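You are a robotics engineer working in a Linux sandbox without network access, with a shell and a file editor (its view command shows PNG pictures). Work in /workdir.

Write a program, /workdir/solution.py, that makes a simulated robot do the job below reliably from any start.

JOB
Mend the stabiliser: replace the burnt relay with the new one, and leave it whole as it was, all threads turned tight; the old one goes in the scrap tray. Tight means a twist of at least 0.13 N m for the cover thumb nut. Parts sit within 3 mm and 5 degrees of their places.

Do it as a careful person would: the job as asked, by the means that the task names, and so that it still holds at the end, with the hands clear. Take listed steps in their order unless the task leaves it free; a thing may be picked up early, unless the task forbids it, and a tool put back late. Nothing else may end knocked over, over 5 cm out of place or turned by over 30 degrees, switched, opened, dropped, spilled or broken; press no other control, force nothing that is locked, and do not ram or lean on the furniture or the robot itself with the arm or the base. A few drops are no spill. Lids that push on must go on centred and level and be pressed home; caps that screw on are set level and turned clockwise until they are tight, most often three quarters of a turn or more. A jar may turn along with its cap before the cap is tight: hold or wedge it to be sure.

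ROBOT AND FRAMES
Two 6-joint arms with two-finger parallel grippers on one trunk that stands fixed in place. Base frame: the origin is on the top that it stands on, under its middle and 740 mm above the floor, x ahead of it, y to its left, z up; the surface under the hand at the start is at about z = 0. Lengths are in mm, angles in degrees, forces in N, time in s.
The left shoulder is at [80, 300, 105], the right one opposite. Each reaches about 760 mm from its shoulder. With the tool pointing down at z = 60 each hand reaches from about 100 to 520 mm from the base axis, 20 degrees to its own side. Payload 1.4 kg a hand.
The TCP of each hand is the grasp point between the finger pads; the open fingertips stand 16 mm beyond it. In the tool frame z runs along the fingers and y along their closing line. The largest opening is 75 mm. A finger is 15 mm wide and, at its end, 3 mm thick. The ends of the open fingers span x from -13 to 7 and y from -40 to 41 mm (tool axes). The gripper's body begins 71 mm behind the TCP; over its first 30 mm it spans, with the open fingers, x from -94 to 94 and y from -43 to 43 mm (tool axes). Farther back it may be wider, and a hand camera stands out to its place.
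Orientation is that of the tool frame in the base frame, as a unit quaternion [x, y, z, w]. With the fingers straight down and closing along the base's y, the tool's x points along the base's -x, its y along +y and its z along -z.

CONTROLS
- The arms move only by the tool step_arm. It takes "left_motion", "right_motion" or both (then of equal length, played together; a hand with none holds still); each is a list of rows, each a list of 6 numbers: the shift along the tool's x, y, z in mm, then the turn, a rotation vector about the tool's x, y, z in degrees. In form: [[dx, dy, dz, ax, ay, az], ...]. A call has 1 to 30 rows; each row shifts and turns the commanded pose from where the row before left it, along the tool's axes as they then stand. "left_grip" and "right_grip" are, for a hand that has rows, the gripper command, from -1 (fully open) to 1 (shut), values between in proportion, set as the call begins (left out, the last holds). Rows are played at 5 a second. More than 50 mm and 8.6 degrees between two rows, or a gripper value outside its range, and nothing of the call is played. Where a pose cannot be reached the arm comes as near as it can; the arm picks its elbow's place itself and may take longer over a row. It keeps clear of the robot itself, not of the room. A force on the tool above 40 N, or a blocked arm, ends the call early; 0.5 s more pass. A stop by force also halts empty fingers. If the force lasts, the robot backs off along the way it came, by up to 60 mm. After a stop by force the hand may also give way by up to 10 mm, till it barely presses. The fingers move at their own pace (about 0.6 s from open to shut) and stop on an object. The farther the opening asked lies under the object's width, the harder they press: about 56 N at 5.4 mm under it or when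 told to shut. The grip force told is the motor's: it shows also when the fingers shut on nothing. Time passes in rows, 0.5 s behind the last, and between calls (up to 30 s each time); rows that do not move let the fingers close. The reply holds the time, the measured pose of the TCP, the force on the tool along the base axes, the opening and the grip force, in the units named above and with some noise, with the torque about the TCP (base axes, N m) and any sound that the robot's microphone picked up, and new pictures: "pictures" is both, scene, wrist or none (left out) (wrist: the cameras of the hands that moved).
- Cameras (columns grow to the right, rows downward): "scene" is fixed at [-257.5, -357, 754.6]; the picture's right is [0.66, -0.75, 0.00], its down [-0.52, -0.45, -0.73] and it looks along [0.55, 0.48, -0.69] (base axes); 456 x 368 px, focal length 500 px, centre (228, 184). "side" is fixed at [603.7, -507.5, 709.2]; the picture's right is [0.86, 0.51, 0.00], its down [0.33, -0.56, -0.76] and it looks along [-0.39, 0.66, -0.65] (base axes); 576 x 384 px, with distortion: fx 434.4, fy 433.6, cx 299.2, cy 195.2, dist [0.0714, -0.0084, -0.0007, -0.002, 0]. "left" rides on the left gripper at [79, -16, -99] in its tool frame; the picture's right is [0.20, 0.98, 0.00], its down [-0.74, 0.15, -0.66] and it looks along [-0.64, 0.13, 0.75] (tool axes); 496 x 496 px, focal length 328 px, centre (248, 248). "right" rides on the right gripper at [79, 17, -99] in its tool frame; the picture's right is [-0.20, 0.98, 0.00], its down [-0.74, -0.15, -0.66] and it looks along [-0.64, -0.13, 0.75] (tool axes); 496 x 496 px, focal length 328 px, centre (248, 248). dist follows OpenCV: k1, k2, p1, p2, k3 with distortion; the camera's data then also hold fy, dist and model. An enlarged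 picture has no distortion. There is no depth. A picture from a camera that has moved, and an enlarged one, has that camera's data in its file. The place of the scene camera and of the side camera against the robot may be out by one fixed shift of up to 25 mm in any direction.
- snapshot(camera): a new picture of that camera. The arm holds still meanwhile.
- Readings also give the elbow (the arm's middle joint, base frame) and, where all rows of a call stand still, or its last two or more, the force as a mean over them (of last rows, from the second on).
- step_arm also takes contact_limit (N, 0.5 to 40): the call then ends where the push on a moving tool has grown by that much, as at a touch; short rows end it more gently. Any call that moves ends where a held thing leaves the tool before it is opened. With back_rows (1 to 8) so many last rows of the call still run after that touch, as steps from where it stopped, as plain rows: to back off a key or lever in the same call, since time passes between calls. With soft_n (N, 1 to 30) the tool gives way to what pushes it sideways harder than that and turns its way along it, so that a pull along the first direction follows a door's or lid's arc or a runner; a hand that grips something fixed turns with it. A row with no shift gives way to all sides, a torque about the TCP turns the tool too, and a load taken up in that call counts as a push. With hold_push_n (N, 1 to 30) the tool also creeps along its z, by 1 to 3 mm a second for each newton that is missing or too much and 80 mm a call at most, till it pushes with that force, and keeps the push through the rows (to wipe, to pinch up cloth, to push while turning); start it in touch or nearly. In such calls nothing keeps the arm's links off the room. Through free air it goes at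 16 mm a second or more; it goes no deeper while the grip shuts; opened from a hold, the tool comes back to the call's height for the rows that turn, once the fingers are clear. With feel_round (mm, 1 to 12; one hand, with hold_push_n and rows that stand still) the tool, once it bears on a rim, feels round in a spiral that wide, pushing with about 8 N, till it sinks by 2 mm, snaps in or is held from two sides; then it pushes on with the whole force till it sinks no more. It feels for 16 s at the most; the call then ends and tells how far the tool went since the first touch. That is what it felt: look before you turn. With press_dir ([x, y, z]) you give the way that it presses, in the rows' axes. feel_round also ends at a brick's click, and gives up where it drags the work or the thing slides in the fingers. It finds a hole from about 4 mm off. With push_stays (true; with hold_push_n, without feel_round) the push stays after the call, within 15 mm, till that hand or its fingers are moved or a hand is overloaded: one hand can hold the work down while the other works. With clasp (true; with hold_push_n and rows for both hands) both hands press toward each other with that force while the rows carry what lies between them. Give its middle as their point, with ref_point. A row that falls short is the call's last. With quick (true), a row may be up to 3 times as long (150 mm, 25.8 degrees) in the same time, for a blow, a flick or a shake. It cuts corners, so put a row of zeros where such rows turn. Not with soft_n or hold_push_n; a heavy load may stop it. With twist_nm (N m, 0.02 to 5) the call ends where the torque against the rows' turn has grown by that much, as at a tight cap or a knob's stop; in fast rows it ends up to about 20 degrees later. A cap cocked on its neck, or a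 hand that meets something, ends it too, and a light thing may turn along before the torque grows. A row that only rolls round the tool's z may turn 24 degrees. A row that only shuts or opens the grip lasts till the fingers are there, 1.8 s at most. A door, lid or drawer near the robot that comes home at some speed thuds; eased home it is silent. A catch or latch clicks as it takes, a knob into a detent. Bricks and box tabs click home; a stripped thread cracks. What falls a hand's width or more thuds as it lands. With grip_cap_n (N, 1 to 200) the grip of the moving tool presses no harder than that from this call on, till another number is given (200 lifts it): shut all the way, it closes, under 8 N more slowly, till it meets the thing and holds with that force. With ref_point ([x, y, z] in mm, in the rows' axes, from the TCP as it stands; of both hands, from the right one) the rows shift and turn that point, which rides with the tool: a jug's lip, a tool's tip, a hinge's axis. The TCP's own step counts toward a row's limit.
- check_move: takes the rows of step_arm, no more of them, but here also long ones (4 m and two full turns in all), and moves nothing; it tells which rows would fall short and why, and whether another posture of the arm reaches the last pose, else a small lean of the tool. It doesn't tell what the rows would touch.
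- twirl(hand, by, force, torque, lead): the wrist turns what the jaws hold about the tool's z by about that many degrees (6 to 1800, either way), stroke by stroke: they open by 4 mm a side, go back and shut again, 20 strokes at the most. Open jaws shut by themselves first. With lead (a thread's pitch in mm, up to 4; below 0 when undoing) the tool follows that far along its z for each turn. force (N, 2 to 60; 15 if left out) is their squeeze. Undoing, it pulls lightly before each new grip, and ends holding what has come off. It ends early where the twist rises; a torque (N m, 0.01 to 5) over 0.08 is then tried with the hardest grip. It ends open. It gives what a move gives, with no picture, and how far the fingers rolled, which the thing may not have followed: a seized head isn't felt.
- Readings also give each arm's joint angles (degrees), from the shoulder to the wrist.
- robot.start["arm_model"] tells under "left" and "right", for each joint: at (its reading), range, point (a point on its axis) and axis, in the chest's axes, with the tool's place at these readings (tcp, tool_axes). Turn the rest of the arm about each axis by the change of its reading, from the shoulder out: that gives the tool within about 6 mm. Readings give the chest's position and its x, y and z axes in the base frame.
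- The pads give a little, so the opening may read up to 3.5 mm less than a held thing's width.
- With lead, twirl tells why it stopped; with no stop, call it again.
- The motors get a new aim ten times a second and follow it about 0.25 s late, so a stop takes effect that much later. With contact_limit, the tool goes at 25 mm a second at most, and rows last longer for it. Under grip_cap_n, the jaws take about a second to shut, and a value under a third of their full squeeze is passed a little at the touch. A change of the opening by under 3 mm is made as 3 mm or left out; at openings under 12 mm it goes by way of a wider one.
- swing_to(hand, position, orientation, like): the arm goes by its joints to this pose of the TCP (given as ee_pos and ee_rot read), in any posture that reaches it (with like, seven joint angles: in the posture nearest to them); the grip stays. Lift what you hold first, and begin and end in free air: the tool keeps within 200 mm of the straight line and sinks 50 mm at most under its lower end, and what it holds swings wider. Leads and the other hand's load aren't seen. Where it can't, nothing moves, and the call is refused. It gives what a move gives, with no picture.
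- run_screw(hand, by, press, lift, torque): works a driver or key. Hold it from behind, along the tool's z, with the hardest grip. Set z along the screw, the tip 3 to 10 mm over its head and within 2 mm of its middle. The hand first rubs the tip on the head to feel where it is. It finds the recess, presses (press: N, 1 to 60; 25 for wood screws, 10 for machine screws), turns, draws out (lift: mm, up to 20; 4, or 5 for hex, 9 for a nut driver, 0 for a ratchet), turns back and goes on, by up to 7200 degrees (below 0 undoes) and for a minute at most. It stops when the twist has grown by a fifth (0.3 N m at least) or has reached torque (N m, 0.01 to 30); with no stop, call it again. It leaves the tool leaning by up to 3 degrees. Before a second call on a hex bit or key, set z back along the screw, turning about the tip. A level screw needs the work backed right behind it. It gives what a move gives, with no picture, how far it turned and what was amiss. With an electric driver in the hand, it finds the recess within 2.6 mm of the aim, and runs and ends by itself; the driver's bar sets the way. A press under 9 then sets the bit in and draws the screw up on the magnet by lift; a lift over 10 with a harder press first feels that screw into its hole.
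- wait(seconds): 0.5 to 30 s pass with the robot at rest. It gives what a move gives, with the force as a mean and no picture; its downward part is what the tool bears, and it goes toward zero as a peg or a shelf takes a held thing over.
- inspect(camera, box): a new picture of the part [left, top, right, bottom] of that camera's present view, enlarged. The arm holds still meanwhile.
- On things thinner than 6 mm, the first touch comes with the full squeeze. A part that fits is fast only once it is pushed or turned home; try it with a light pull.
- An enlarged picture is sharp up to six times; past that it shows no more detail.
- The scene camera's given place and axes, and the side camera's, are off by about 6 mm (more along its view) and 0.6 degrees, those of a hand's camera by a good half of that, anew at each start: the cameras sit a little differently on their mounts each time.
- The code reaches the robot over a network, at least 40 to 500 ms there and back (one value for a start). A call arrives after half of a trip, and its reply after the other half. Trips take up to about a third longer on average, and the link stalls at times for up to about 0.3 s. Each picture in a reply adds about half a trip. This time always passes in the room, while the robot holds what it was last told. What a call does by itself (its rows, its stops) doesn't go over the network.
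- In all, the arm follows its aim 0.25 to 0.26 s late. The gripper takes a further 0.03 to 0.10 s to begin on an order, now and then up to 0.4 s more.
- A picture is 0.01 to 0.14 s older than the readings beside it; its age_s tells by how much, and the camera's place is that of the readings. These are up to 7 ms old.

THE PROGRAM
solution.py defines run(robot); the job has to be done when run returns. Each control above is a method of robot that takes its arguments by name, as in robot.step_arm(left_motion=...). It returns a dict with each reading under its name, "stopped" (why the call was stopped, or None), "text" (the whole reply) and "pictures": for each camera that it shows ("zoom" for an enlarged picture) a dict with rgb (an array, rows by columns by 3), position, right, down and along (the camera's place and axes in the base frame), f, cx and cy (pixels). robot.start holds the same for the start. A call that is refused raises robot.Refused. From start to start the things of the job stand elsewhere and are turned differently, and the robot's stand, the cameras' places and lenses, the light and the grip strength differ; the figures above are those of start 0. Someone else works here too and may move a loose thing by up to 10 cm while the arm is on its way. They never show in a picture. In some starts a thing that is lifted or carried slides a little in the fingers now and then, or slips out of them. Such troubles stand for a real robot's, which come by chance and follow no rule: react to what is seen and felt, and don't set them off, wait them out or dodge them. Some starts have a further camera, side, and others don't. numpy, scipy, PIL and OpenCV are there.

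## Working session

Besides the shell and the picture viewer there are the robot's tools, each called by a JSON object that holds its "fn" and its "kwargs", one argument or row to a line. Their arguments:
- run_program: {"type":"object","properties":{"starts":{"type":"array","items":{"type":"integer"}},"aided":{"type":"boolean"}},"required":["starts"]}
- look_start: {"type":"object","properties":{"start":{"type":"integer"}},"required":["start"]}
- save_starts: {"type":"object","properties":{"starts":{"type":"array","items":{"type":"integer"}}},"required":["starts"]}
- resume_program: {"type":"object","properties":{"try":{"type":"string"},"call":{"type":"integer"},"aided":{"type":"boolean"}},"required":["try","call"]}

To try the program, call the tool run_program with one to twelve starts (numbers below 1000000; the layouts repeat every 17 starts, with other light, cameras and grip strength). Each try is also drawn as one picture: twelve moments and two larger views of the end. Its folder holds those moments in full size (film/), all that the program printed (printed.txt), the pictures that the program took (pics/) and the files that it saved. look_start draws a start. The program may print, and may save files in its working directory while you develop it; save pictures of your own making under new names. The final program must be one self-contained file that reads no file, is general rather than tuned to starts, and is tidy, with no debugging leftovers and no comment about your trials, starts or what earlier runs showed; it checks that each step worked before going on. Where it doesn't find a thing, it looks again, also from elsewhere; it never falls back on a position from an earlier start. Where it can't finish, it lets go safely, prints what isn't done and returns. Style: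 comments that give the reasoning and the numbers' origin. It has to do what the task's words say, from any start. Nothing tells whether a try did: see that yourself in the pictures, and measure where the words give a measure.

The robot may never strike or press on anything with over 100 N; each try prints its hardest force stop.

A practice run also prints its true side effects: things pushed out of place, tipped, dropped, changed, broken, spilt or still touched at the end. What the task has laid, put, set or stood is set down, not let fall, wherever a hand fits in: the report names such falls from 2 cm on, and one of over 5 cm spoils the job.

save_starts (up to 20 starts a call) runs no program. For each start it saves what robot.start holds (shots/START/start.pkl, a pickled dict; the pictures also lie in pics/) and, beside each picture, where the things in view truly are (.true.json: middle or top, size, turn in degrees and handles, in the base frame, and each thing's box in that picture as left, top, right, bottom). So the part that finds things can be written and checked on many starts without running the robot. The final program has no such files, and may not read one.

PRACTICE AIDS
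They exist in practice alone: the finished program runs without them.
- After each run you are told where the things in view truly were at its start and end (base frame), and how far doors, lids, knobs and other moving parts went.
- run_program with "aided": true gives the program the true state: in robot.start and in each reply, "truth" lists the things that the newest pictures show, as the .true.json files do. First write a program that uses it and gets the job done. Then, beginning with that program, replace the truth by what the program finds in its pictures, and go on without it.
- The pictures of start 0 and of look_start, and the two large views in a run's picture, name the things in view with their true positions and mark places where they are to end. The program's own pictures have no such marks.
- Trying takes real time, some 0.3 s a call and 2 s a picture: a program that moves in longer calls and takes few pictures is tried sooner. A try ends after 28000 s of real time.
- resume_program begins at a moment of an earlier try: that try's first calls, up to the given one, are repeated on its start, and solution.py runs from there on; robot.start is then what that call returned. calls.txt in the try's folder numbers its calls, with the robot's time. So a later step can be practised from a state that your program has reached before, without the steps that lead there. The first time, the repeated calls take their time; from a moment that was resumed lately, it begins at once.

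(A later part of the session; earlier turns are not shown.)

```bash
cd /workdir; cat src/a_geom.py src/c_shapes.py src/d_chain.py src/e_room.py
```

```text
import cv2
import numpy as np
from scipy import ndimage
from scipy.optimize import least_squares
from scipy.spatial.transform import Rotation

# ---------------------------------------------------------------- geometry
# Poses are 4 x 4 matrices, lengths are in mm and angles in degrees. Most of these helpers also
# take whole arrays, so that thousands of poses can be weighed at once.

EX, EY, EZ = np.eye(3)
norm, inv = np.linalg.norm, np.linalg.inv


def unit(v):
    v = np.asarray(v, float)
    return v / (norm(v, axis=-1, keepdims=True) + 1e-12)


def vector(x=0.0, y=0.0, z=0.0):
    return np.stack(np.broadcast_arrays(x, y, z), -1).astype(float)


def grid(*axes):
    """Every combination of the values, as one flat array for each axis."""
    return [a.ravel().astype(float) for a in np.meshgrid(*axes, indexing="ij")]


def turn(v):
    v = np.radians(np.asarray(v, float))
    return Rotation.from_rotvec(v.reshape(-1, 3)).as_matrix().reshape(v.shape + (3,))


def rotvec(R):
    R = np.asarray(R)[..., :3, :3]
    return np.degrees(Rotation.from_matrix(R.reshape(-1, 3, 3)).as_rotvec()).reshape(R.shape[:-1])


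def pose(p=(0, 0, 0), R=np.eye(3)):
    p, R = np.asarray(p, float), np.asarray(R)[..., :3, :3]
    T = np.zeros(np.broadcast_shapes(p.shape[:-1], R.shape[:-2]) + (4, 4))
    T[..., :3, :3], T[..., :3, 3], T[..., 3, 3] = R, p, 1
    return T


def place(T):
    return T[..., :3, 3]


def shift(x=0.0, y=0.0, z=0.0):
    return pose(vector(x, y, z))


def spin(x=0.0, y=0.0, z=0.0):
    return pose(R=turn(vector(x, y, z)))


def screw(d):
    """The pose with the shift d[:3] and the rotation vector d[3:]."""
    d = np.asarray(d, float)
    return pose(d[..., :3], turn(d[..., 3:]))


def unscrew(T):
    return np.concatenate([place(T), rotvec(T)], -1)


def carry(T, X):
    X = np.asarray(X, float)
    return X @ np.swapaxes(T[..., :3, :3], -1, -2) + (T[..., None, :3, 3] if X.ndim > 1 else place(T))


def heading(v):
    return np.degrees(np.arctan2(v[..., 1], v[..., 0]))


def bearing(angle):
    return vector(np.cos(np.radians(angle)), np.sin(np.radians(angle)))


def wrap(angle, period=360.0):
    return (angle + period / 2) % period - period / 2


def between(a, b):
    return np.degrees(np.arccos(np.clip((unit(a) * unit(b)).sum(-1), -1, 1)))


def corners(low, high, bevel=0.0):
    """The corners of a box; with bevel, those of a box whose edges are cut back by that much."""
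    middle, half = np.add(high, low) / 2, np.subtract(high, low) / 2
    signs = vector(*grid(*[(-1, 1)] * 3))
    return np.vstack([middle + signs * (half - bevel * (1 - axis)) for axis in np.eye(3)[:3 if bevel else 1]])


# ------------------------------------------------------------------ shapes
# Sizes were measured by fitting these outlines to many pictures. The stabiliser's frame lies on
# the table under its middle; x points from its front panel to its back, y along its length.

COVER_BOX = ((-60.9, -93, 45.6), (60.9, 93, 122))
HANDLE_BOX = ((-6.8, -40.5, 140), (6.8, 40.5, 152))
STUDS = (vector(-36, 72), vector(36, -72))
COVER_TOP, HOLE_RADIUS, STUD_TOP, NUT_HEIGHT, NUT_RADIUS = 122.0, 4.3, 133.0, 12.9, 11.2
NUT_BOXES = (((-10, -10, 0), (10, 10, NUT_HEIGHT)),)
CHASSIS_BOX = ((-64, -96, 6), (64, 96, 46))
CORE_BOX = ((-6.6, -6.7, 46), (22.6, 58.5, 103.4))
COIL_BOX = ((-24, 8, 54), (40, 44, 94))
SOCKET, SOCKET_RADIUS, SOCKET_TOP = vector(-12, -46), 17.0, 62.0
# A relay's frame lies in the underside of its square flange; z leads away from the pins, and the
# key faces -x. Pressed home, it is turned like the stabiliser.
SEAT = pose(SOCKET + 66 * EZ)
RELAY_MIDDLE, RELAY_TOP, PIN_TIP = 15.3, 48.6, -17.9
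RELAY_BOXES = (((-17.5, -17.5, 0), (17.5, 17.5, RELAY_TOP)), ((-10, -10, PIN_TIP), (10, 10, 0)))
# On a relay's top a white mark points to the key; the new one also has a white label there.
KEY_MARK, LABEL = ((-16, -2.05), (-8.9, 2.05)), ((-5.5, -14), (11.55, 14))
MARKS = {"burnt relay": [KEY_MARK], "new relay": [KEY_MARK, LABEL]}
# The holder has a round hole for the pins, so a relay stands in it on its boss, turned any way.
HOLDER_BOX, STAND = ((-30, -30, 0), (30, 30, 20)), shift(z=24)
# The leaflet leans back by 30 degrees on a prop. Its frame lies in the middle of its foot, with y
# up the printed face and z out of it.
LEAFLET, LEAFLET_LEAN = (422.0, 303.0), spin(z=-90) @ spin(x=60)


def cover_shape(eye, nuts=()):
    """The cover, with these of its two nuts screwed down on it."""
    rows = [block(eye, *COVER_BOX, BLUE, 1, 0.4, step=5)]
    for i, stud in enumerate(STUDS):
        rows.append(ring(stud + (COVER_TOP + NUT_HEIGHT) * EZ, NUT_RADIUS, YELLOW) if i in nuts else
                    ring(stud + COVER_TOP * EZ, HOLE_RADIUS, DARK, 1, 12))
    handle = outline(eye, corners(*HANDLE_BOX, 2), np.negative(BLUE), 0.5, 5)
    return np.vstack([unhidden(np.vstack(rows), eye, HANDLE_BOX), handle])


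def chassis_shape(eye):
    socket = drum(SOCKET, SOCKET_RADIUS, 46, SOCKET_TOP)
    studs = [rod(eye, s, 3.9, 48, 118, YELLOW) for s in STUDS] + [rod(eye, s, 2.7, 124, 131, LIGHT, 1, 2) for s in STUDS]
    rows = np.vstack([outline(eye, corners(*CHASSIS_BOX, 2), ANY), outline(eye, socket, DARK, 1, 1.5), *studs])
    core = outline(eye, corners(*CORE_BOX, 1), DARK, 0.7)
    return unhidden(np.vstack([unhidden(rows, eye, CORE_BOX), core]), eye, COIL_BOX)


def relay_shape(eye, new=True):
    """The new relay has a clear amber case with a red coil in it, the burnt one a dark case.
    Flange, boss and spigot are all black, so their edges show only against other things."""
    flange_box, case_box = ((-17.4, -17.4, 0), (17.4, 17.4, 4.4)), ((-17.5, -17.5, 4.4), RELAY_BOXES[0][1])
    plug_boxes = ((-14.5, -8, -4), (14.5, 8, 0)), ((-8, -14.5, -4), (8, 14.5, 0)), RELAY_BOXES[1]
    case = outline(eye, corners(*RELAY_BOXES[0], 2), YELLOW if new else DARK, 1, 2)
    flange = outline(eye, corners(*flange_box, 0.6), DARK, 1, 2)
    boss = outline(eye, drum(0, 14.7, -4, 0), DARK, 1, 2)
    spigot = outline(eye, drum(0, 3.7, PIN_TIP, -4), DARK, 1, 1.2)
    rows = [unhidden(case[case[:, 2] > 6], eye, flange_box), unhidden(flange[flange[:, 2] >= 2], eye, case_box),
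            apart(unhidden(flange[flange[:, 2] < 2], eye, case_box), eye, *plug_boxes),
            apart(np.vstack([boss[boss[:, 2] < -0.3], spigot[spigot[:, 2] < -15]]), eye, flange_box, case_box)]
    # The coil shows from the sides, except the key's.
    sight = unit(eye - 21 * EZ)
    if new and sight[0] > -0.6 and sight[2] < 0.7:
        rows.append(unhidden(rod(eye, 4 * EX, 8.8, 10, 32, RED, 0.5, 2), eye, flange_box))
    if unit(eye - RELAY_TOP * EZ)[2] > 0.2:
        rows += [frame(*mark, RELAY_TOP + 0.4, WHITE, 2.0) for mark in MARKS["new relay" if new else "burnt relay"]]
    return np.vstack(rows)


def burnt_shape(eye):
    return relay_shape(eye, False)


def holder_shape(eye):
    return np.vstack([outline(eye, corners(*HOLDER_BOX), RED, 1, 3), ring(20 * EZ, 11, DARK)])


def tray_shape(eye):
    return outline(eye, np.vstack([drum(vector(41 * x, 51 * y), 9, 0, 25) for x in (-1, 1) for y in (-1, 1)]), RED)


def nut_shape(eye):
    """A thumb nut, with the origin in the middle of its underside."""
    return np.vstack([outline(eye, drum(0, NUT_RADIUS, 4, NUT_HEIGHT), YELLOW, 1, 1.5),
                      ring(NUT_HEIGHT * EZ, 3.0, DARK, 0.7, 12)])


def leaflet_shape(eye):
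    return frame((-LEAFLET[0] / 2, 0), (LEAFLET[0] / 2, LEAFLET[1]), 0, LIGHT, 8)


NUTS = ("first nut", "second nut")
SHAPES = {"chassis": chassis_shape, "cover": cover_shape, "first nut": nut_shape, "second nut": nut_shape,
          "new relay": relay_shape, "burnt relay": burnt_shape, "holder": holder_shape, "tray": tray_shape}
# What the hands have to keep clear of.
BOXES = {
    "chassis": [((-67, -96, 0), (64, 96, 46)), CORE_BOX, COIL_BOX, (SOCKET + [-16, -16, 46], SOCKET + [16, 16, 62])]
    + [(stud + [-3.5, -3.5, 46], stud + [3.5, 3.5, STUD_TOP]) for stud in STUDS]
    + [(post + [-4, -4, 46], post + [4, 4, 73]) for post in vector(*grid((-54, 54), (-86, 86)))],
    "cover": [COVER_BOX, ((-7, -41, 122), (7, 41, 152))],
    "first nut": NUT_BOXES,
    "second nut": NUT_BOXES,
    "new relay": RELAY_BOXES,
    "burnt relay": RELAY_BOXES,
    "holder": [HOLDER_BOX],
    "tray": [((-50, -60, 0), (50, 60, 4)), ((-50, -60, 0), (-46, 60, 25)), ((46, -60, 0), (50, 60, 25)),
             ((-50, -60, 0), (50, -56, 25)), ((-50, 56, 0), (50, 60, 25))],
}
# Colours against the grey table: the logarithms of red over green, of blue over green and of the
# brightness, as their usual values and how far they scatter.
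TINTS = {
    "chassis": ((0.05, -0.2, 0.6), (0.1, 0.12, 0.3)),
    "cover": ((-0.42, 0.27, -0.3), (0.17, 0.15, 0.5)),
    "first nut": ((0.24, -1.0, -0.3), (0.15, 0.35, 0.5)),
    "second nut": ((0.24, -1.0, -0.3), (0.15, 0.35, 0.5)),
    "new relay": ((0.55, -0.55, -1.0), (0.33, 0.25, 0.5)),
    "burnt relay": ((0.2, -0.12, -1.0), (0.13, 0.12, 0.4)),
    "holder": ((0.6, 0.22, 0.25), (0.22, 0.13, 0.5)),
    "tray": ((1.4, -0.18, -0.5), (0.35, 0.15, 0.5)),
}


def middle(name, T):
    return carry(T, np.mean(BOXES[name][0], 0))


def size(name):
    """The radius of a ball around the thing's middle that holds it."""
    points = np.reshape(BOXES[name], (-1, 3))
    return norm(points - np.mean(BOXES[name][0], 0), axis=1).max()


def stances(name):
    """The poses that a thing may rest in on a level top, with its middle over the origin."""
    if "relay" in name:
        lying = spin(z=np.arange(0, 360, 30)) @ shift(z=17.5) @ spin(x=-90) @ shift(z=-RELAY_MIDDLE)
        return np.concatenate([lying, spin(z=[0, 30, 60]) @ shift(z=RELAY_TOP) @ spin(x=180)])
    alike = {"chassis": 360, "cover": 180, "tray": 180, "holder": 90}.get(name, 1)
    return spin(z=np.arange(-alike // 2, alike // 2, 22.5)) @ shift(z=-BOXES[name][0][0][2])


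def layings(name):
    """Ways to lay a thing down so that it ends in its first stance, as poses in its own axes, and
    how far it sinks when let go. A relay may lie on any face. Held from one end, it can't be laid
    flat; it is leant on the other end, 33 mm from its middle, and sinks on its side."""
    if "relay" not in name:
        return np.eye(4)[None], np.zeros(1)
    lean, face = grid((0, 15, -15, 30, -30, 45, -45, 60), range(0, 360, 90))
    end = np.where(lean < 0, 33, -33)
    T = shift(y=end) @ spin(x=lean - 90) @ spin(z=face) @ shift(z=-RELAY_MIDDLE - end)
    T = shift(z=-carry(T, np.vstack([corners(*box) for box in RELAY_BOXES]))[..., 2].min(-1)) @ T
    return inv(stances(name)[0]) @ T, abs(carry(T, RELAY_MIDDLE * EZ)[:, 2] - 17.5)


# The fingers' outlines as the left hand's camera sees them (the right hand is its mirror image):
# which finger, whether the edge is its back, and the two ends as x, way out from the pad, z.
FINGER_EDGES = (
    (-1, True, (5.48, 2.75, 15.85), (5.47, 7.16, -8.82)),
    (-1, True, (5.77, 6.35, -8.81), (5.7, 24.55, -52.14)),
    (-1, False, (-4.68, -0.91, 15.08), (-57.56, 2.64, -39.87)),
    (1, True, (5.86, 3.3, 12.45), (5.84, 8.75, -17.3)),
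    (1, True, (6.08, 9.79, -17.29), (5.66, 22.49, -46.64)),
    (1, False, (-5.57, -0.48, 15.27), (-51.94, 2.43, -35.44)),
    (1, False, (7.16, 0.16, 15.61), (-4.59, 0.13, 15.84)),
)
# Hulls that hide things from the camera: a finger (as above) and the rail that carries both.
FINGER_HULLS = (
    ((7.3, -1, 17.5), (-6, -1, 17.5), (7.3, 3.5, 17.5), (-6, 3.5, 17.5), (7.3, 9, -13), (7.3, -1, -13), (-31, 0, -13)),
    ((7.3, 8, -11), (7.3, -1, -11), (-29, 0, -11), (7.3, 28, -55), (7.3, 0, -55), (-73, 2, -55), (-73, 28, -55)),
)
RAIL_BOX = ((-90, -60, -74), (14, 60, -70))
# Balls (x, y, z, radius) that fill a finger, and the rest of the hand with its camera.
FINGER_BALLS = ((5, 1.5, 14, 2.5), (-3, 1.5, 14, 2.5), (4, 3, 0, 4), (-14, 3, 0, 4.5), (2, 5, -15, 7), (-24, 5, -15, 8),
                (-1, 8, -32, 11), (-20, 8, -32, 11), (-38, 8, -32, 12), (-6, 12, -54, 17), (-33, 12, -54, 17),
                (-58, 12, -54, 17), (-80, 12, -59, 17))
HAND_BALLS = np.array([(x, y, -86, 24) for x in (-8, -44, -80) for y in (-40, 0, 40)]
                      + [(-44, 0, -125, 42), (84, -16, -106, 25), (50, -14, -116, 15), (15, -10, -126, 15)], float)


def finger_points(points, finger, opening, mirror):
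    points = np.array(points, float)
    points[:, 1] = mirror * finger * (points[:, 1] + opening / 2)
    return points


def finger_shape(opening, mirror):
    rows = []
    for finger, back, a, b in FINGER_EDGES:
        a, b = finger_points([a, b], finger, opening, mirror)
        inward = mirror * finger * (-EY if back else EY)
        rows.append(line(a + 0.1 * (b - a), b - 0.1 * (b - a), inward, DARK, 1, 1.5 if b[2] > -20 else 3))
    return np.vstack(rows)


# -------------------------------------------------------------- kinematics

def tool_pose(p, yaw, tilt=0.0, roll=0.0):
    """Fingers down at p, tipped by tilt towards the heading yaw and rolled about themselves."""
    return pose(p) @ spin(z=yaw) @ spin(y=180 - np.asarray(tilt)) @ spin(z=roll)


class Chain:
    """An arm's geometry: a turret, three joints that pitch, one that swings the hand sideways and
    one that rolls it. The last two axes meet in the wrist, so the joints can be solved directly."""

    def __init__(self, start, side):
        model = start["arm_model"][side]
        self.joints = [i for i, (low, high) in enumerate(model["range"]) if high > low]
        chest = pose(start["chest position"], np.array(start["chest axes"]).T)
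        self.home = np.array(model["at"])[self.joints]
        self.low, self.high = np.array(model["range"])[self.joints].T
        self.points = points = carry(chest, np.array(model["point"])[self.joints])
        self.axes = axes = unit(np.array(model["axis"])[self.joints] @ chest[:3, :3].T)
        self.tool = chest @ pose(model["tcp"], turn(rotvec(np.array(model["tool_axes"]).T)))
        self.base = points[0] * [1, 1, 0]
        self.twists = np.zeros((6, 4, 4))
        self.twists[:, :3, :3] = np.cross(np.eye(3), axes[:, None])
        self.twists[:, :3, 3] = np.cross(points, axes)
        self.wrist = points[5] + axes[5] * ((points[4] - points[5]) @ axes[5])
        self.lengths = norm(np.diff([*points[1:4], self.wrist], axis=0), axis=1)
        self.signs = np.sign([axes[0, 2], 1, 1, 1, axes[4] @ np.cross(self.tool[:3, 2], axes[3]),
                              axes[5] @ self.tool[:3, 2]])
        self.offsets = self.home - self.signs * self.angles(self.tool)[0]

    def links(self, q):
        """What the joint angles q do to each link, from where it is in the model's own posture."""
        a = np.radians(q - self.home)[..., None, None]
        steps = np.eye(4) + np.sin(a) * self.twists + (1 - np.cos(a)) * (self.twists @ self.twists)
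        links = [steps[..., 0, :, :]]
        for j in range(1, 6):
            links.append(links[-1] @ steps[..., j, :, :])
        return links

    def forward(self, q):
        return self.links(q)[5] @ self.tool

    def angles(self, T):
        """The six angles of the posture with the elbow up, and by how many mm the arm is too short."""
        wrist, z = carry(T @ inv(self.tool), self.wrist), T[..., :3, 2]
        yaw = heading(wrist - self.base)
        out, across = bearing(yaw), bearing(yaw + 90)
        swing = np.arcsin(np.clip((z * across).sum(-1), -1, 1))
        pitch = np.arctan2((z * out).sum(-1), z[..., 2]) % (2 * np.pi)
        upper, fore, last = self.lengths
        r = norm((wrist - self.base)[..., :2], axis=-1) - last * np.sin(pitch)
        r = r - norm((self.points[1] - self.base)[:2])
        h = wrist[..., 2] - last * np.cos(pitch) - self.points[1, 2]
        span = np.hypot(r, h)
        elbow = np.arccos(np.clip((span ** 2 - upper ** 2 - fore ** 2) / (2 * upper * fore), -1, 1))
        shoulder = np.arctan2(r, h) - np.arctan2(fore * np.sin(elbow), upper + fore * np.cos(elbow))
        roll = np.arctan2((T[..., :3, 0] * across).sum(-1), (T[..., :3, 1] * across).sum(-1))
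        angles = np.degrees([shoulder, elbow, pitch - shoulder - elbow, swing, roll])
        return np.stack([yaw, *angles], -1), np.maximum(span - upper - fore, 0)

    def backward(self, T):
        angles, short = self.angles(T)
        return self.offsets + self.signs * angles, short

    def slack(self, q):
        """How many degrees the joint nearest to its end stop has left."""
        return np.minimum(q - self.low, self.high - q).min(-1)


# --------------------------------------------------------------- obstacles

class Stuck(Exception):
    """A step that can't be finished; the text tells what went wrong."""


class Lost(Stuck):
    """A thing isn't where it was thought to be."""

    def __init__(self, name, why):
        super().__init__(f"the {name} {why}")
        self.name = name


def beads(a, b, first, last, n):
    """n balls (x, y, z, radius) from a to b, their radius going from first to last."""
    return np.linspace([*a, first], [*b, last], n)


def balls_of(boxes, wanted):
    """Balls of about that radius which together fill the boxes."""
    out = []
    for low, high in boxes:
        extent = np.subtract(high, low)
        radius = min(wanted, extent.min() / 2)
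        axes = [np.linspace(a + radius, b - radius, int(np.ceil((b - a - 2 * radius) / (1.5 * wanted))) + 1)
                for a, b in zip(low, high)]
        centres = vector(*grid(*axes))
        out.append(np.c_[centres, np.full(len(centres), 1.25 * radius)])
    return np.vstack(out)


def carry_balls(T, balls):
    centres = carry(T, balls[:, :3])
    return np.concatenate([centres, np.broadcast_to(balls[:, 3:], centres.shape[:-1] + (1,))], -1)


def ball_gap(a, b):
    """The least gap between two sets of balls."""
    A, B = a[..., :3], b[..., :3]
    square = (A ** 2).sum(-1)[..., None] + (B ** 2).sum(-1)[..., None, :] - 2 * A @ np.swapaxes(B, -1, -2)
    return (np.sqrt(np.maximum(square, 0)) - a[..., 3:] - b[..., None, :, 3]).min((-1, -2))


class Room:
    """What stands on the table, by name: each thing is a pose and some boxes in its own axes.
    While small things may lie anywhere, the table counts as being as high as they are."""

    def __init__(self):
        self.things, self.arms, self.table = {}, [], 0.0

    def __getitem__(self, name):
        return self.things[name][0]

    def __contains__(self, name):
        return name in self.things

    def put(self, name, T, boxes=None):
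        self.things[name] = (T, np.array(BOXES[name] if boxes is None else boxes, float))

    def take(self, name):
        self.things.pop(name, None)

    def gap(self, balls, skip=()):
        """The least gap between the balls and any thing; below 0 where they meet."""
        gap = np.full(balls.shape[:-1], np.inf) if "table" in skip else balls[..., 2] - self.table
        for name, (T, boxes) in self.things.items():
            if name not in skip:
                X = carry(inv(T), balls[..., :3])
                for low, high in boxes:
                    x, y, z = (np.maximum(low[k] - X[..., k], X[..., k] - high[k]) for k in range(3))
                    outside = np.sqrt(np.maximum(x, 0) ** 2 + np.maximum(y, 0) ** 2 + np.maximum(z, 0) ** 2)
                    gap = np.minimum(gap, outside + np.minimum(np.maximum(np.maximum(x, y), z), 0))
        return (gap - balls[..., 3]).min(-1)

    def top(self, points):
        """The points, which lie on the table, raised to the top of whatever stands there."""
        tops = points.copy()
        for name, (T, boxes) in self.things.items():
            if name in BOXES and T[2, 2] > 0.99:
                X = carry(inv(T), points)[..., :2]
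                for low, high in boxes:
                    within = ((X > low[:2]) & (X < high[:2])).all(-1)
                    tops[within, 2] = np.maximum(tops[within, 2], T[2, 3] + high[2])
        return tops

    def in_sight(self, points, eye, skip=(), looker=None):
        """Which of the points show from eye past the things and the arms. What the looker's own
        hand hides is marked in its pictures."""
        clear = np.ones(len(points), bool)
        for name, (T, boxes) in self.things.items():
            if name not in skip:
                clear &= ~blocked(carry(inv(T), points), carry(inv(T), eye), boxes)
        for arm in self.arms:
            *links, hand, load = arm.bulk_now()
            balls = np.vstack([*links, load] + [hand] * (arm is not looker))
            along = unit(points - eye) @ (balls[:, :3] - eye).T
            met = ((balls[:, :3] - eye) ** 2).sum(1) - along ** 2 < balls[:, 3] ** 2
            clear &= ~(met & (along > 0) & (along < norm(points - eye, axis=1)[:, None])).any(1)
        return clear
```

```bash
cd /workdir; cat src/b_vision.py src/z_dbg.py; cat mk.sh sm.sh ed.py
```

```text
# ------------------------------------------------------- pictures and edges

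class View:
    """A picture with its pinhole camera; T takes camera axes to the base frame."""

    def __init__(self, picture):
        self.rgb = cv2.GaussianBlur(picture["rgb"].astype(np.float32), (0, 0), 0.6)
        self.h, self.w = self.rgb.shape[:2]
        self.f = picture["f"]
        # The given centre counts from the picture's corner, numpy from the first pixel's middle.
        self.c = np.array([picture["cx"], picture["cy"]]) - 0.5
        if picture.get("dist") is not None:
            K = np.array([[self.f, 0, self.c[0]], [0, picture.get("fy", self.f), self.c[1]], [0, 0, 1]])
            square = K.copy()
            square[1, 1] = self.f
            self.rgb = cv2.undistort(self.rgb, K, np.array(picture["dist"], float), None, square)
        axes = np.array([picture["right"], picture["down"], picture["along"]], float).T
        self.T = pose(picture["position"], Rotation.from_matrix(axes).as_matrix())
        self.hidden = np.zeros((self.h, self.w), np.uint8)

    def pixel(self, Xc):
        return Xc[..., :2] / np.maximum(Xc[..., 2:], 1e-3) * self.f + self.c

    def project(self, X):
        return self.pixel(carry(inv(self.T), X))

    def ray(self, uv):
        d = (np.asarray(uv, float) - self.c) / self.f
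        return np.concatenate([d, np.ones(d.shape[:-1] + (1,))], -1) @ self.T[:3, :3].T

    def on_level(self, uv, z):
        d = self.ray(uv)
        return self.T[:3, 3] + d * ((z - self.T[2, 3]) / np.minimum(d[..., 2:], -1e-6))

    def shows(self, uv, margin=2):
        u, v = uv[..., 0], uv[..., 1]
        ok = (u > margin) & (v > margin) & (u < self.w - 1 - margin) & (v < self.h - 1 - margin)
        return ok & (self.hidden[np.clip(v, 0, self.h - 1).astype(int), np.clip(u, 0, self.w - 1).astype(int)] == 0)

    def hide(self, X):
        """Marks what lies within the outline of the points X, or within a third of a degree of it."""
        outline = cv2.convexHull(np.int32(np.clip(self.project(X), -5000, 5000)))
        cv2.fillConvexPoly(self.hidden, outline, 1)
        cv2.polylines(self.hidden, [outline], True, 1, 2 * int(self.f / 164) + 1)

    def colour(self, uv):
        uv = np.asarray(uv, np.float32)
        flat = uv.reshape(-1, uv.shape[-2], 2) if uv.ndim > 2 else uv.reshape(-1, 1, 2)
        out = cv2.remap(self.rgb, flat[..., 0], flat[..., 1], cv2.INTER_LINEAR, borderMode=cv2.BORDER_REPLICATE)
        return out.reshape(uv.shape[:-1] + (3,))


# What an edge's inner side has more of than its outer side, as weights on the logarithms of red,
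# green and blue. Ratios of colours don't change with the light's strength or the camera's cast.
ANY = (0.0, 0.0, 0.0)
BLUE = (-0.9, 0.0, 0.9)
YELLOW = (0.7, 0.2, -0.9)
RED = (1.2, -1.2, 0.0)
DARK = (-0.4, -0.4, -0.4)
LIGHT = (0.4, 0.4, 0.4)
WHITE = (-0.3, 0.0, 1.0)


def edge(points, tangents, inward, cue=ANY, weight=1.0):
    """Edge samples as rows: place, direction, a way to the inner side, colour cue, weight."""
    n = len(points)
    columns = [points, unit(tangents), unit(inward), cue]
    return np.c_[tuple(np.broadcast_to(c, (n, 3)) for c in columns) + (np.full(n, weight),)]


def line(a, b, inward=EZ, cue=ANY, weight=1.0, step=4.0):
    a, b = np.asarray(a, float), np.asarray(b, float)
    n = max(2, int(norm(b - a) / step))
    return edge(a + np.outer((np.arange(n) + 0.5) / n, b - a), b - a, inward, cue, weight)


def frame(low, high, z, cue, step):
    """A level rectangle."""
    points = vector(*np.array([low, (high[0], low[1]), high, (low[0], high[1])]).T, z)
    return np.vstack([line(a, b, np.cross(EZ, b - a), cue, 1, step) for a, b in zip(points, np.roll(points, -1, 0))])


def ring(centre, radius, cue=ANY, weight=1.0, n=24):
    """A level circle."""
    out = bearing(np.arange(n) * 360 / n)
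    return edge(centre + radius * out, np.cross(EZ, out), -out, cue, weight)


def rod(eye, centre, radius, low, high, cue=ANY, weight=1.0, step=3.0):
    """The two outlines of an upright cylinder."""
    gap = np.r_[eye[:2] - centre[:2], 0]
    angle = np.degrees(np.arccos(min(1.0, radius / max(norm(gap), 1e-6))))
    sides = [bearing(heading(gap) + s * angle) for s in (-1, 1)]
    foot = np.r_[centre[:2], 0]
    return np.vstack([line(foot + radius * s + low * EZ, foot + radius * s + high * EZ, -s, cue, weight, step)
                      for s in sides])


def block(eye, low, high, cue=ANY, weight=1.0, crease=0.5, step=4.0, skip=()):
    """The edges of a box that show from eye: outlines with the cue, creases with none.
    skip names faces, as (axis, 0 or 1), whose edges are left out."""
    corner = np.array([low, high], float)
    faces = [(a, s) for a in range(3) for s in (0, 1)]
    seen = {(a, s): (eye[a] - corner[s, a]) * (2 * s - 1) > 0 for a, s in faces}
    rows = [np.zeros((0, 13))]
    for f in faces:
        for g in faces:
            if f[0] < g[0] and (seen[f] or seen[g]) and f not in skip and g not in skip:
                ends = corner.copy()
                ends[:, f[0]], ends[:, g[0]] = corner[f[1], f[0]], corner[g[1], g[0]]
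                inward = np.eye(3)[f[0]] * (1 - 2 * f[1]) + np.eye(3)[g[0]] * (1 - 2 * g[1])
                if seen[f] != seen[g]:
                    rows.append(line(*ends, inward, cue, weight, step))
                elif crease:
                    rows.append(line(*ends, inward, ANY, weight * crease, step))
    return np.vstack(rows)


def drum(centre, radius, low, high):
    """Points around both ends of an upright cylinder."""
    angle, z = grid(np.arange(0, 360, 10), (low, high))
    return centre + radius * bearing(angle) + vector(z=z)


def outline(eye, points, cue=ANY, weight=1.0, step=4.0):
    """The outline, as seen from eye, of the convex body that has these corners."""
    middle = points.mean(0)
    flat = (points - eye) @ np.linalg.svd((middle - eye)[None])[2].T
    loop = points[cv2.convexHull(np.float32(1000 * flat[:, 1:] / flat[:, :1]), returnPoints=False).ravel()]
    sides = np.roll(loop, -1, 0) - loop
    run = np.r_[0, np.cumsum(norm(sides, axis=1))]
    at = np.arange(step / 2, run[-1], step)
    k = np.searchsorted(run, at) - 1
    samples = loop[k] + unit(sides[k]) * (at - run[k])[:, None]
    return edge(samples, sides[k], middle - samples, cue, weight)


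def blocked(points, eye, boxes):
    """Which of the points have one of the boxes (low, high) in their line of sight."""
    d = eye - points[:, None]
    d = np.where(abs(d) < 1e-9, 1e-9, d)
    low, high = np.array(boxes, float).transpose(1, 0, 2)
    a, b = (low + 0.2 - points[:, None]) / d, (high - 0.2 - points[:, None]) / d
    enter, leave = np.minimum(a, b).max(2), np.maximum(a, b).min(2)
    return ((enter < leave) & (leave > 0) & (enter < 1)).any(1)


def unhidden(edges, eye, *boxes):
    return edges[~blocked(edges[:, :3], eye, boxes)]


def apart(edges, eye, *boxes):
    """The samples that have none of the boxes before them or behind them."""
    edges = unhidden(edges, eye, *boxes)
    return unhidden(edges, 2 * edges[:, None, :3] - eye, *boxes)


def edge_profiles(view, T, edges, reach):
    """For an object at T in camera axes: how much each sample's surroundings look like its edge,
    up to reach pixels to either side, and how the sample moves with a screw of the object."""
    X = carry(T, edges[:, :3])
    uv = view.pixel(X)
    along = view.pixel(X + 0.01 * edges[:, 3:6] @ T[:3, :3].T) - uv
    # An edge that runs away from the camera counts for as much of its length as shows.
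    shown = np.minimum(norm(along, axis=1) * X[:, 2] / (0.01 * view.f), 1)
    keep = (X[:, 2] > 20) & view.shows(uv) & (shown > 0.2)
    edges, X, uv, along, shown = edges[keep], X[keep], uv[keep], unit(along[keep]), shown[keep]
    if not len(edges):
        return None
    normal = along[:, ::-1] * [1, -1]
    inward = view.pixel(X + 0.01 * edges[:, 6:9] @ T[:3, :3].T) - uv
    normal *= np.where((normal * inward).sum(1) < 0, -1, 1)[:, None]
    at = uv[:, None] + np.arange(-reach - 1, reach + 2)[None, :, None] * normal[:, None]
    strip = sum(view.colour(at + k * along[:, None]) for k in (-1.5, 0, 1.5)) / 3
    slope = (strip[:, 2:] - strip[:, :-2]) / 2
    # Adding 12 grey levels keeps the grain of dark parts from counting as contrast.
    contrast = slope / (ndimage.uniform_filter1d(strip, 7, axis=1)[:, 1:-1] + 12)
    cue = edges[:, None, 9:12]
    score = np.where(cue.any(2), (contrast * cue).sum(2), np.sqrt((contrast ** 2).mean(2)))
    score = np.maximum(score, 0) * view.shows(at[:, 1:-1], 1)
    g = np.c_[normal, -(normal * X[:, :2]).sum(1) / X[:, 2]] * (view.f / X[:, 2:]) @ T[:3, :3]
    J = np.c_[g, np.cross(edges[:, :3], g) * np.pi / 180]
    return score, norm(slope, axis=2), J, edges[:, 12] * shown, uv, normal


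def edge_offsets(score, steep, gate):
    """The best edge near each sample: its offset in pixels and how far it can be trusted."""
    n, width = score.shape
    rows, offsets = np.arange(n), np.arange(width) - width // 2
    strength = score / (score + 0.05)
    peak = np.zeros_like(score, bool)
    peak[:, 2:-2] = (score[:, 2:-2] >= score[:, 1:-3]) & (score[:, 2:-2] > score[:, 3:-1])
    merit = peak * strength * np.exp(-0.5 * (offsets / gate) ** 2)
    k = np.clip(merit.argmax(1), 2, width - 3)
    trust = np.where((merit.max(1) > 0) & (score[rows, k] > 0.012), strength[rows, k], 0.0)
    # The place comes from the plain slope, which doesn't lean to the darker side as contrast does.
    k = k - 1 + np.stack([steep[rows, k + i] for i in (-1, 0, 1)], 1).argmax(1)
    a, b, c = (steep[rows, k + i] for i in (-1, 0, 1))
    return offsets[k] + np.clip(0.5 * (a - c) / np.minimum(a - 2 * b + c, -1e-6), -0.7, 0.7), trust


class Fit:
    """An object's pose T, the weight of its edge samples that are in sight (count), the share of
    that which was found (quality), and the covariance of a screw applied in the object's own axes."""

    def __init__(self, T, count=0.0, quality=0.0, cov=None):
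        self.T, self.count, self.quality, self.cov = T, count, quality, cov
        # A few samples may well lie on other things' edges, and a third of many do so by chance.
        self.merit = quality * min(1.0, count / 35) ** 0.5
        self.evidence = count * (quality - 0.35)


def fit_edges(views, shape, T, spread, search=True):
    """Moves the pose T until the edges shape(eye) lie on edges in the views.
    spread holds the pose's uncertainty: six standard deviations, or their covariance."""
    spread = np.asarray(spread, float)
    cov = np.diag(spread ** 2) if spread.ndim == 1 else spread
    root = np.linalg.cholesky(cov + 1e-8 * np.eye(6))
    start = T

    def gather(reach):
        parts = []
        for view in views:
            local = inv(view.T) @ T
            parts.append(edge_profiles(view, local, shape(inv(local)[:3, 3]), reach))
        parts = [p for p in parts if p is not None]
        return [np.concatenate(c) for c in zip(*parts)] if parts else None

    found = gather(6)
    if found is None:
        return Fit(T)
    if search:
        # The offsets are nearly linear in the screw, so thousands of poses can be scored by
        # looking up profiles taken once. The profiles get sharper as the swarm contracts.
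        rng = np.random.default_rng(0)
        reach = int(np.clip(3 * np.median(norm(found[2] @ root, axis=1)) + 6, 8, 110))
        score, _, J, weight = gather(reach)[:4]
        strength, A, rows = score / (score + 0.05), J @ root, np.arange(len(J))[:, None]
        swarm = rng.normal(size=(3000, 6)) * 1.2
        for blur in np.geomspace(max(reach / 9, 1.5), 1.0, 9):
            ramp = np.exp(-0.5 * (np.arange(-int(3 * blur), int(3 * blur) + 1) / blur) ** 2)
            near = np.exp(ndimage.grey_dilation(np.log(strength + 1e-3), structure=np.log(ramp)[None]))
            near[:, [0, -1]] = 0.15
            index = np.clip(np.rint(A @ swarm.T) + reach, 0, 2 * reach).astype(int)
            merit = weight @ near[rows, index] / weight.sum() - 0.003 * (swarm ** 2).sum(1)
            elite = swarm[np.argsort(-merit)[:40]]
            jitter = np.linalg.cholesky(inv(A.T @ A / len(A) / (0.55 * blur) ** 2 + 4 * np.eye(6)))
            swarm = np.vstack([elite, np.repeat(elite, 30, 0) + rng.normal(size=(1200, 6)) @ jitter.T])
        T = T @ screw(root @ elite[0])
    for gate in (4.0, 3.0, 2.0, 1.5, 1.5):
        found = gather(10)
        if found is None:
            return Fit(T)
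        score, steep, J, weight = found[:4]
        offset, trust = edge_offsets(score, steep, gate)
        prior, step = inv(root @ root.T), np.zeros(6)
        for _ in range(5):
            # Neighbouring samples err alike, so each counts as if it were good to 1 pixel only.
            w = weight * trust / (1 + ((offset - J @ step) / (0.4 * gate)) ** 2) ** 2
            H = J.T @ (w[:, None] * J) + prior
            step = np.linalg.solve(H, J.T @ (w * offset) - prior @ unscrew(inv(start) @ T))
        T = T @ screw(step)
    # A sample counts as found within 1.2 pixels, or within the 0.4 mm that the shapes are good to.
    good = (trust > 0) & (abs(offset - J @ step) < np.maximum(1.2, 0.4 * norm(J[:, :3], axis=1)))
    return Fit(T, weight.sum(), weight[good].sum() / weight.sum(), inv(H))


import pickle,time,sys,traceback
np.set_printoptions(precision=1,suppress=True,linewidth=190)
import builtins
LF=[]
def print(*a,loud=False,**k):
    if not LF:LF.append(open('log.txt','w'))
    k.pop('file',None)
    if a and isinstance(a[0],str) and a[0].startswith('Trouble'):
        e=sys.exc_info()[1];a=(a[0]+' @'+'/'.join(f.name for f in traceback.extract_tb(e.__traceback__)[1:])[-70:],)
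        if not isinstance(e,Stuck):builtins.print(traceback.format_exc(limit=-3));builtins.print(traceback.format_exc(),file=LF[0])
    builtins.print(*a,**k,file=LF[0],flush=True)
    if loud or a and isinstance(a[0],str) and a[0].startswith(('Trouble','NOT','== END','Not done','Done')):builtins.print(LAST.get('t'),*[x[:130] if isinstance(x,str) else x for x in a],**k)
CF=[]
LOG=[];VERB=2;RESUME=None;STOP=None;CALLS=[0];LAST={};TRUTH={}
class Proxy:
    def __init__(s,robot,start=None):s.r=robot;s.start=start or robot.start;s.Refused=robot.Refused
    def __getattr__(s,k):
        f=getattr(s.r,k)
        def g(**kw):
            r=f(**kw);CALLS[0]+=1;LAST.update({k:r[k] for k in r if k!='pictures'})
            for t in r.get('truth',[]):
                if 'centre' in t:TRUTH[t['name']+(str(int(t['centre'][1]>TRUTH.get('voltage stabiliser',{'centre':[0,0]})['centre'][1])) if 'nut' in t['name'] else '')]=dict(t,t=r.get('t',LAST.get('t')))
            if not CF:CF.append(open('steps.txt','w'))
            if k=='step_arm':
                sd=[x for x in('left','right') if x+'_motion' in kw]
                builtins.print(CALLS[0],r['t'],stack()[-50:],*[f"{x[0]} n{len(kw[x+'_motion'])} p{r[x+'_ee_pos']} f{r[x+'_force']} o{r[x+'_opening']} q{np.round(r[x+'_joint angles']).astype(int)}" for x in sd],'|',' / '.join(l for l in r['text'].split('\n') if not l.startswith(('left_','right_','t:','chest','truth')))[:260],file=CF[0],flush=True)
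            if k=='step_arm' and (r.get('stopped') or r.get('heard')):print('   !',r['t'],(r.get('stopped') or '')[:120],r.get('heard') or '',stack())
            return r
        return g
def stack():
    f=sys._getframe(1);o=[]
    while f:
        if f.f_code.co_filename==stack.__code__.co_filename and f.f_code.co_name not in('g','stack','w','run','attempt','<lambda>','<listcomp>','fit_edges','fit','play','trace','follow'):o.append(f.f_code.co_name)
        f=f.f_back
    return '/'.join(o[::-1])
def keep(tag,v,**k):
    LOG.append(dict(tag=tag,jpg=cv2.imencode('.png',np.uint8(np.clip(v.rgb+.5,0,255)))[1] if not LOG or LOG[-1].get('id')!=id(v) else None,id=id(v),f=v.f,c=v.c,T=v.T,hidden=np.packbits(v.hidden),tool=getattr(v,'tool',None),t=LAST.get('t'),**k));HOLD[:]=[v]
HOLD=[]
def dump(): pickle.dump(LOG,open('log.pkl','wb'))
_fit=fit_edges
def fit_edges(views,shape,T,spread,search=True):
    f=_fit(views,shape,T,spread,search);fr=sys._getframe(1);name=''
    while fr and not name:name=fr.f_locals.get('name','');fr=fr.f_back
    st=stack()
    for v in views:keep(st+':'+str(name),v,fit=f.T,guess=T,spread=spread,quality=f.quality,count=f.count,edges=shape(carry(inv(f.T),place(v.T))).astype(np.float32))
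    if VERB>2 or VERB>1 and 'identify' not in st and 'calibrate' not in st:print(f'   [{len(LOG)-1}]',st[-48:],name,round(f.quality,2),round(f.count),unscrew(inv(T)@f.T))
    return f
def wrap_method(cls,name,after):
    f=getattr(cls,name)
    def w(self,*a,**k):
        r=f(self,*a,**k);after(self,r,*a,**k);return r
    setattr(cls,name,w)
TN={'new relay':'new relay','burnt relay':'burnt relay','holder':'relay holder','tray':'scrap tray','cover':'stabiliser cover','chassis':'voltage stabiliser'}
def tr(n):
    t=TRUTH.get(TN.get(n,n));return (t['centre'],t['yaw'],t['tilt']) if t else ''
wrap_method(Eyes,'find',lambda s,r,n:print('  found',n,LAST['t'],middle(n,s.room[n]),round(float(heading(s.room[n][:3,2 if abs(s.room[n][2,2])<.5 else 0]))),'truth',tr(n)))
wrap_method(Eyes,'identify',lambda s,r,c,n,spot,*x:VERB>1 and print(f'   [{len(LOG)-1}] identify',getattr(c,'name',None) or c.side,n,spot,round(r[0].merit,2),round(r[0].count),middle(n,r[1]),round(float(between(r[1][:3,2],EZ)))))
wrap_method(Eyes,'put_leaflet',lambda s,r,T,m:print('  leaflet',carry(T@inv(LEAFLET_LEAN),[94,0,0]),round(float(heading(T[:3,0]))),'truth',tr('leaflet')))
wrap_method(Eyes,'calibrate_arms',lambda s,r:print('  S',unscrew(s.room['chassis']),tr('chassis'),*[a.errors for a in s.arms],*[place(inv(a.given_mount)@a.mount) for a in s.arms]))
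wrap_method(Arm,'lower',lambda s,r,T,*a:VERB>1 and print('   lower',stack()[-30:],a,unscrew(T@inv(s.T))[3:],place(s.T)-place(T),s.force))
_cc=np.corrcoef
def _c(a,b):
    r=_cc(a,b);print(f'   key {r[0,1]:.2f}',end='');return r
np.corrcoef=_c
wrap_method(Eyes,'read_key',lambda s,r,n,*a:print(' ->',n,round(float(heading(s.room[n][:3,0]))),tr(n)))
wrap_method(Job,'tighten',lambda s,r,a,n,c,roll,fr:print('  tight',r,round(fr,2),a.torque[2],a.opening,round(a.rolled()-roll)))
wrap_method(Job,'stroke',lambda s,r,a,n,c,*x,**k:VERB>1 and print('   stroke',x,place(a.T)-c,a.force,a.torque[2],a.opening,round(a.rolled()),[t['centre'][2] for k,t in TRUTH.items() if 'nut' in k][:0]))
def gs(g):return f'b{between(g[:3,2],-EZ):.0f} {place(g)}'
wrap_method(Hands,'next_move',lambda s,r,n,t:print('  move',n,r[0].side,gs(r[1]),None if r[2] is None else place(r[2])))
wrap_method(Hands,'set_down',lambda s,r,a,g:print('  set down',place(g),round(float(between(g[:3,2],EZ)))))
wrap_method(Job,'plan_pull',lambda s,r:print('  pull',r[0].side,gs(r[1]),carry(inv(s.room['chassis'])@r[2],16*EZ),between(r[2][:3,2],-EZ).round(),round(r[3])))
def _lean(s,r,*a):
    st=stack()
    if VERB>1:print('   bear',st[-20:],s.side[0],place(s.T),s.force,s.torque*10,s.opening,np.array([a.force[2] for a in s.room.arms if a is not s]))
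wrap_method(Arm,'bear',_lean)
_fl=Eyes.find_leaflet
def _fl2(s,views):
    for v in views:keep('leaflet0',v)
    return _fl(s,views)
Eyes.find_leaflet=_fl2
def state(job):
    return dict(start=job.arms[0].robot.start,things=dict(job.room.things),table=job.room.table,calls=CALLS[0],rng=rng.bit_generator.state,
      arms=[{k:v for k,v in a.__dict__.items() if k in('errors','mount','load','held','grasp','doubt','mishaps')} for a in job.arms],
      cams=[(c.error,c.doubt) for c in job.cameras],more={k:(v.copy() if hasattr(v,'copy') else v) for k,v in job.__dict__.items() if k not in('robot','room','arms','cameras')})
def restore(robot,st):
    j=Job(Proxy(robot,st['start']));j.room.things=st['things'];j.room.table=st['table'];CALLS[0]=st['calls'];rng.bit_generator.state=st['rng']
    for a,d in zip(j.arms,st['arms']):a.__dict__.update(d);a.set_errors(a.errors);a.note(robot.start)
    for c,(e,d) in zip(j.cameras,st['cams']):c.error,c.doubt=e,d
    LAST['t']=robot.start['t'];j.__dict__.update(st['more']);return j
def run(robot):
    states={};k0=0;LAST['t']=0
    if RESUME:
        import glob
        k0=RESUME[1];job=restore(robot,pickle.load(open(glob.glob(f'/workdir/runs/{RESUME[0]}*/states.pkl')[0],'rb'))[k0])
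    else:job=Job(Proxy(robot))
    steps=job.steps();t0=time.time()
    try:
        for k,(words,step) in list(enumerate(steps))[k0:STOP]:
            states[k]=state(job);print(f'== {k} {words} call {CALLS[0]} t {LAST["t"]} real {time.time()-t0:.0f}')
            if not job.attempt(step,TRIES):
                print('NOT DONE',words);job.give_up();return
        states[k+1]=state(job);print(f'== END call {CALLS[0]} t {LAST["t"]} real {time.time()-t0:.0f}')
    finally:dump();pickle.dump(states,open('states.pkl','wb'))
TRIES=5

DROP=0;MOVE=0;DR={}
def drng(robot):
    if 'g' not in DR:DR['g']=np.random.default_rng(int(abs(np.array(robot.start['left_ee_pos']+robot.start['right_ee_pos'])@[10,1e3,1e5,7,13,1e2])))
    return DR['g']
_play=Arm.play
def play(s,rows,grip=None,**o):
    st=stack()
    if DROP and s.held and 'nut' not in s.held and not any(w in st for w in('pull','recover','bear','give_up')) and s.held not in DR.get('fitted',()):
        g=drng(s.robot);key=(st.split('/')[0],s.held)
        if key not in DR:DR[key]=int(g.integers(3,12)) if g.random()<DROP else -1
        DR[key]-=1
        if DR[key]==0 and 'lower' not in st:
            name=s.held;s.held=None;_play(s,rows[:2],GRIPS[name][1]+8);_play(s,np.zeros((2,6)));s.held=name
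            print('DROP',name,st[-40:],middle(name,s.T@inv(s.grasp)),loud=True)
            return _play(s,np.zeros((3,6)),0)
    return _play(s,rows,grip,**o)
Arm.play=play
_att=Job.attempt
def attempt(s,step,tries=6):
    n=getattr(step,'__name__','')
    if MOVE and n in('scrap','plug','put_cover_on','<lambda>') and 'chassis' in s.room:
        g=drng(s.arms[0].robot)
        names={'scrap':['tray'],'plug':['new relay','holder'],'put_cover_on':['cover']}.get(n,[x for x in NUTS if x not in s.fitted][:1] if 'new relay' in s.fitted else [])
        for name in names:
            if g.random()<MOVE:
                for _ in range(50):
                    T=pose(g.uniform(30,100)*bearing(g.uniform(0,360)))@s.room[name]@(np.eye(4) if 'relay' in name else spin(z=g.uniform(-15,15)))
                    if s.room.gap(carry_balls(T,balls_of(BOXES[name],10)),(name,'table'))>5:
                        print('MOVE',name,place(T)-place(s.room[name]),loud=True);s.room.put(name,T);break
    return _att(s,step,tries)
Job.attempt=attempt
#!/bin/bash
# mk.sh 'python settings' : debug build
cd /workdir; (cat src/[a-y]_*.py src/z_dbg.py; echo "$1") > solution.py; python3 -m py_compile solution.py
#!/bin/bash
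# sm.sh run start : short log
grep -v '^   \[' runs/$1_start$2/log.txt | grep -v 'stroke\|lower\|bear\|File\|\^\^\|^    \|leaflet\|^  S ' | cut -c1-${3:-170}
def sub(f,a,b):
    f='/workdir/src/'+f;s=open(f).read(); assert s.count(a)==1,(f,s.count(a),a); open(f,'w').write(s.replace(a,b))
def between_(f,a,b,new):
    f='/workdir/src/'+f;s=open(f).read(); i=s.index(a);j=s.index(b,i); open(f,'w').write(s[:i]+new+s[j:])
```

```bash
cd /workdir; ls runs | tail -60 | tr '\n' ' '; echo; for f in runs/*/log.txt; do grep -H -B3 "slipped out" $f | grep -v "^--" | grep "slipped\|DROP" | cut -c1-170; done | head -60; ls runs | wc -l
```

```text
028_start9 029_start9 030_start9 031_start0 032_start1 032_start2 032_start6 033_start1 034_start1 035_start1 036_start0 037_start0 038_start20 038_start21 038_start22 038_start23 038_start24 038_start25 038_start26 038_start27 038_start28 038_start29 038_start30 038_start33 039_start35 039_start36 039_start40 039_start41 039_start42 039_start43 039_start44 039_start45 039_start46 039_start47 039_start49 039_start50 040_start51 040_start52 040_start54 040_start55 040_start56 040_start58 040_start60 040_start62 040_start63 040_start64 040_start65 040_start67 041_start68 041_start69 041_start70 041_start71 041_start72 041_start73 041_start74 041_start75 041_start76 041_start77 041_start78 041_start79 
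runs/039_start46/log.txt:Trouble: the cover slipped out of the fingers.
runs/039_start46/log.txt:Trouble: the new relay slipped out of the fingers.
runs/040_start64/log.txt:Trouble: the cover slipped out of the fingers. @take_cover_off/fetch/lift/move/follow/trace/play
runs/041_start68/log.txt-DROP cover f/put_aside/leave/set_down/carry_over/go [224.4 -44.4 342.2]
runs/041_start68/log.txt:Trouble: the cover slipped out of the fingers. @er_off/put_aside/leave/w/set_down/carry_over/go/follow/trace/play/play
runs/041_start69/log.txt-DROP cover take_cover_off/fetch/lift/move [208.1  51.2 174.6]
runs/041_start69/log.txt:Trouble: the cover slipped out of the fingers. @take_cover_off/fetch/lift/move/follow/trace/play/play
runs/041_start69/log.txt-DROP cover put_cover_on/insert/carry_over/go [326.  130.7 241.4]
runs/041_start69/log.txt:Trouble: the cover slipped out of the fingers. @put_cover_on/insert/carry_over/go/follow/trace/play/play
runs/041_start70/log.txt-DROP cover take_cover_off/fetch/lift/move [256.1 -99.8 208.2]
runs/041_start70/log.txt:Trouble: the cover slipped out of the fingers. @take_cover_off/fetch/lift/move/follow/trace/play/play
runs/041_start71/log.txt-DROP cover put_cover_on/insert/move [266.9  24.5 211.5]
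runs/041_start71/log.txt:Trouble: the cover slipped out of the fingers. @put_cover_on/insert/move/follow/trace/play/play
runs/041_start72/log.txt-DROP new relay etch/leave/stand_up/insert/carry_over/go [222.9 215.2  99.7]
runs/041_start72/log.txt:Trouble: the new relay slipped out of the fingers. @plug/fetch/leave/stand_up/insert/carry_over/go/follow/trace/play/play
runs/041_start72/log.txt-DROP cover put_cover_on/insert/carry_over/go [ 492.5 -371.4  177.4]
runs/041_start72/log.txt:Trouble: the cover slipped out of the fingers. @put_cover_on/insert/carry_over/go/follow/trace/play/play
runs/041_start74/log.txt-DROP cover take_cover_off/fetch/lift/move [255.5 -96.6 148. ]
runs/041_start74/log.txt:Trouble: the cover slipped out of the fingers. @take_cover_off/fetch/lift/move/follow/trace/play/play
runs/041_start75/log.txt:Trouble: the first nut slipped out of the fingers. @>/undo/put_aside/leave/w/set_down/carry_over/go/follow/trace/play/play
runs/041_start75/log.txt-DROP cover f/put_aside/leave/set_down/carry_over/go [421.  173.7 339.9]
runs/041_start75/log.txt:Trouble: the cover slipped out of the fingers. @er_off/put_aside/leave/w/set_down/carry_over/go/follow/trace/play/play
runs/041_start76/log.txt-DROP cover f/put_aside/leave/set_down/carry_over/go [ 476.6 -285.5  259.2]
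runs/041_start76/log.txt:Trouble: the cover slipped out of the fingers. @er_off/put_aside/leave/w/set_down/carry_over/go/follow/trace/play/play
runs/041_start76/log.txt-DROP new relay etch/leave/stand_up/insert/carry_over/go [312.1 -53.   91.9]
runs/041_start76/log.txt:Trouble: the new relay slipped out of the fingers. @plug/fetch/leave/stand_up/insert/carry_over/go/follow/trace/play/play
runs/041_start76/log.txt-DROP cover put_cover_on/insert/carry_over/go [ 477.9 -479.   269.3]
runs/041_start76/log.txt:Trouble: the cover slipped out of the fingers. @put_cover_on/insert/carry_over/go/follow/trace/play/play
runs/041_start77/log.txt:Trouble: the new relay slipped out of the fingers. @plug/fetch/leave/w/set_down/move/follow/trace/play/play
runs/041_start77/log.txt-DROP cover put_cover_on/fetch/lift/move [ 447.6 -448.7   60.1]
runs/041_start77/log.txt:Trouble: the cover slipped out of the fingers. @put_cover_on/fetch/lift/move/follow/trace/play/play
runs/041_start79/log.txt-DROP cover take_cover_off/fetch/lift/move [257.5 -97.  149.8]
runs/041_start79/log.txt:Trouble: the cover slipped out of the fingers. @take_cover_off/fetch/lift/move/follow/trace/play/play
runs/041_start79/log.txt-DROP new relay etch/leave/stand_up/insert/carry_over/go [221.4 177.6 184.1]
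runs/041_start79/log.txt:Trouble: the new relay slipped out of the fingers. @plug/fetch/leave/stand_up/insert/carry_over/go/follow/trace/play/play
98
```

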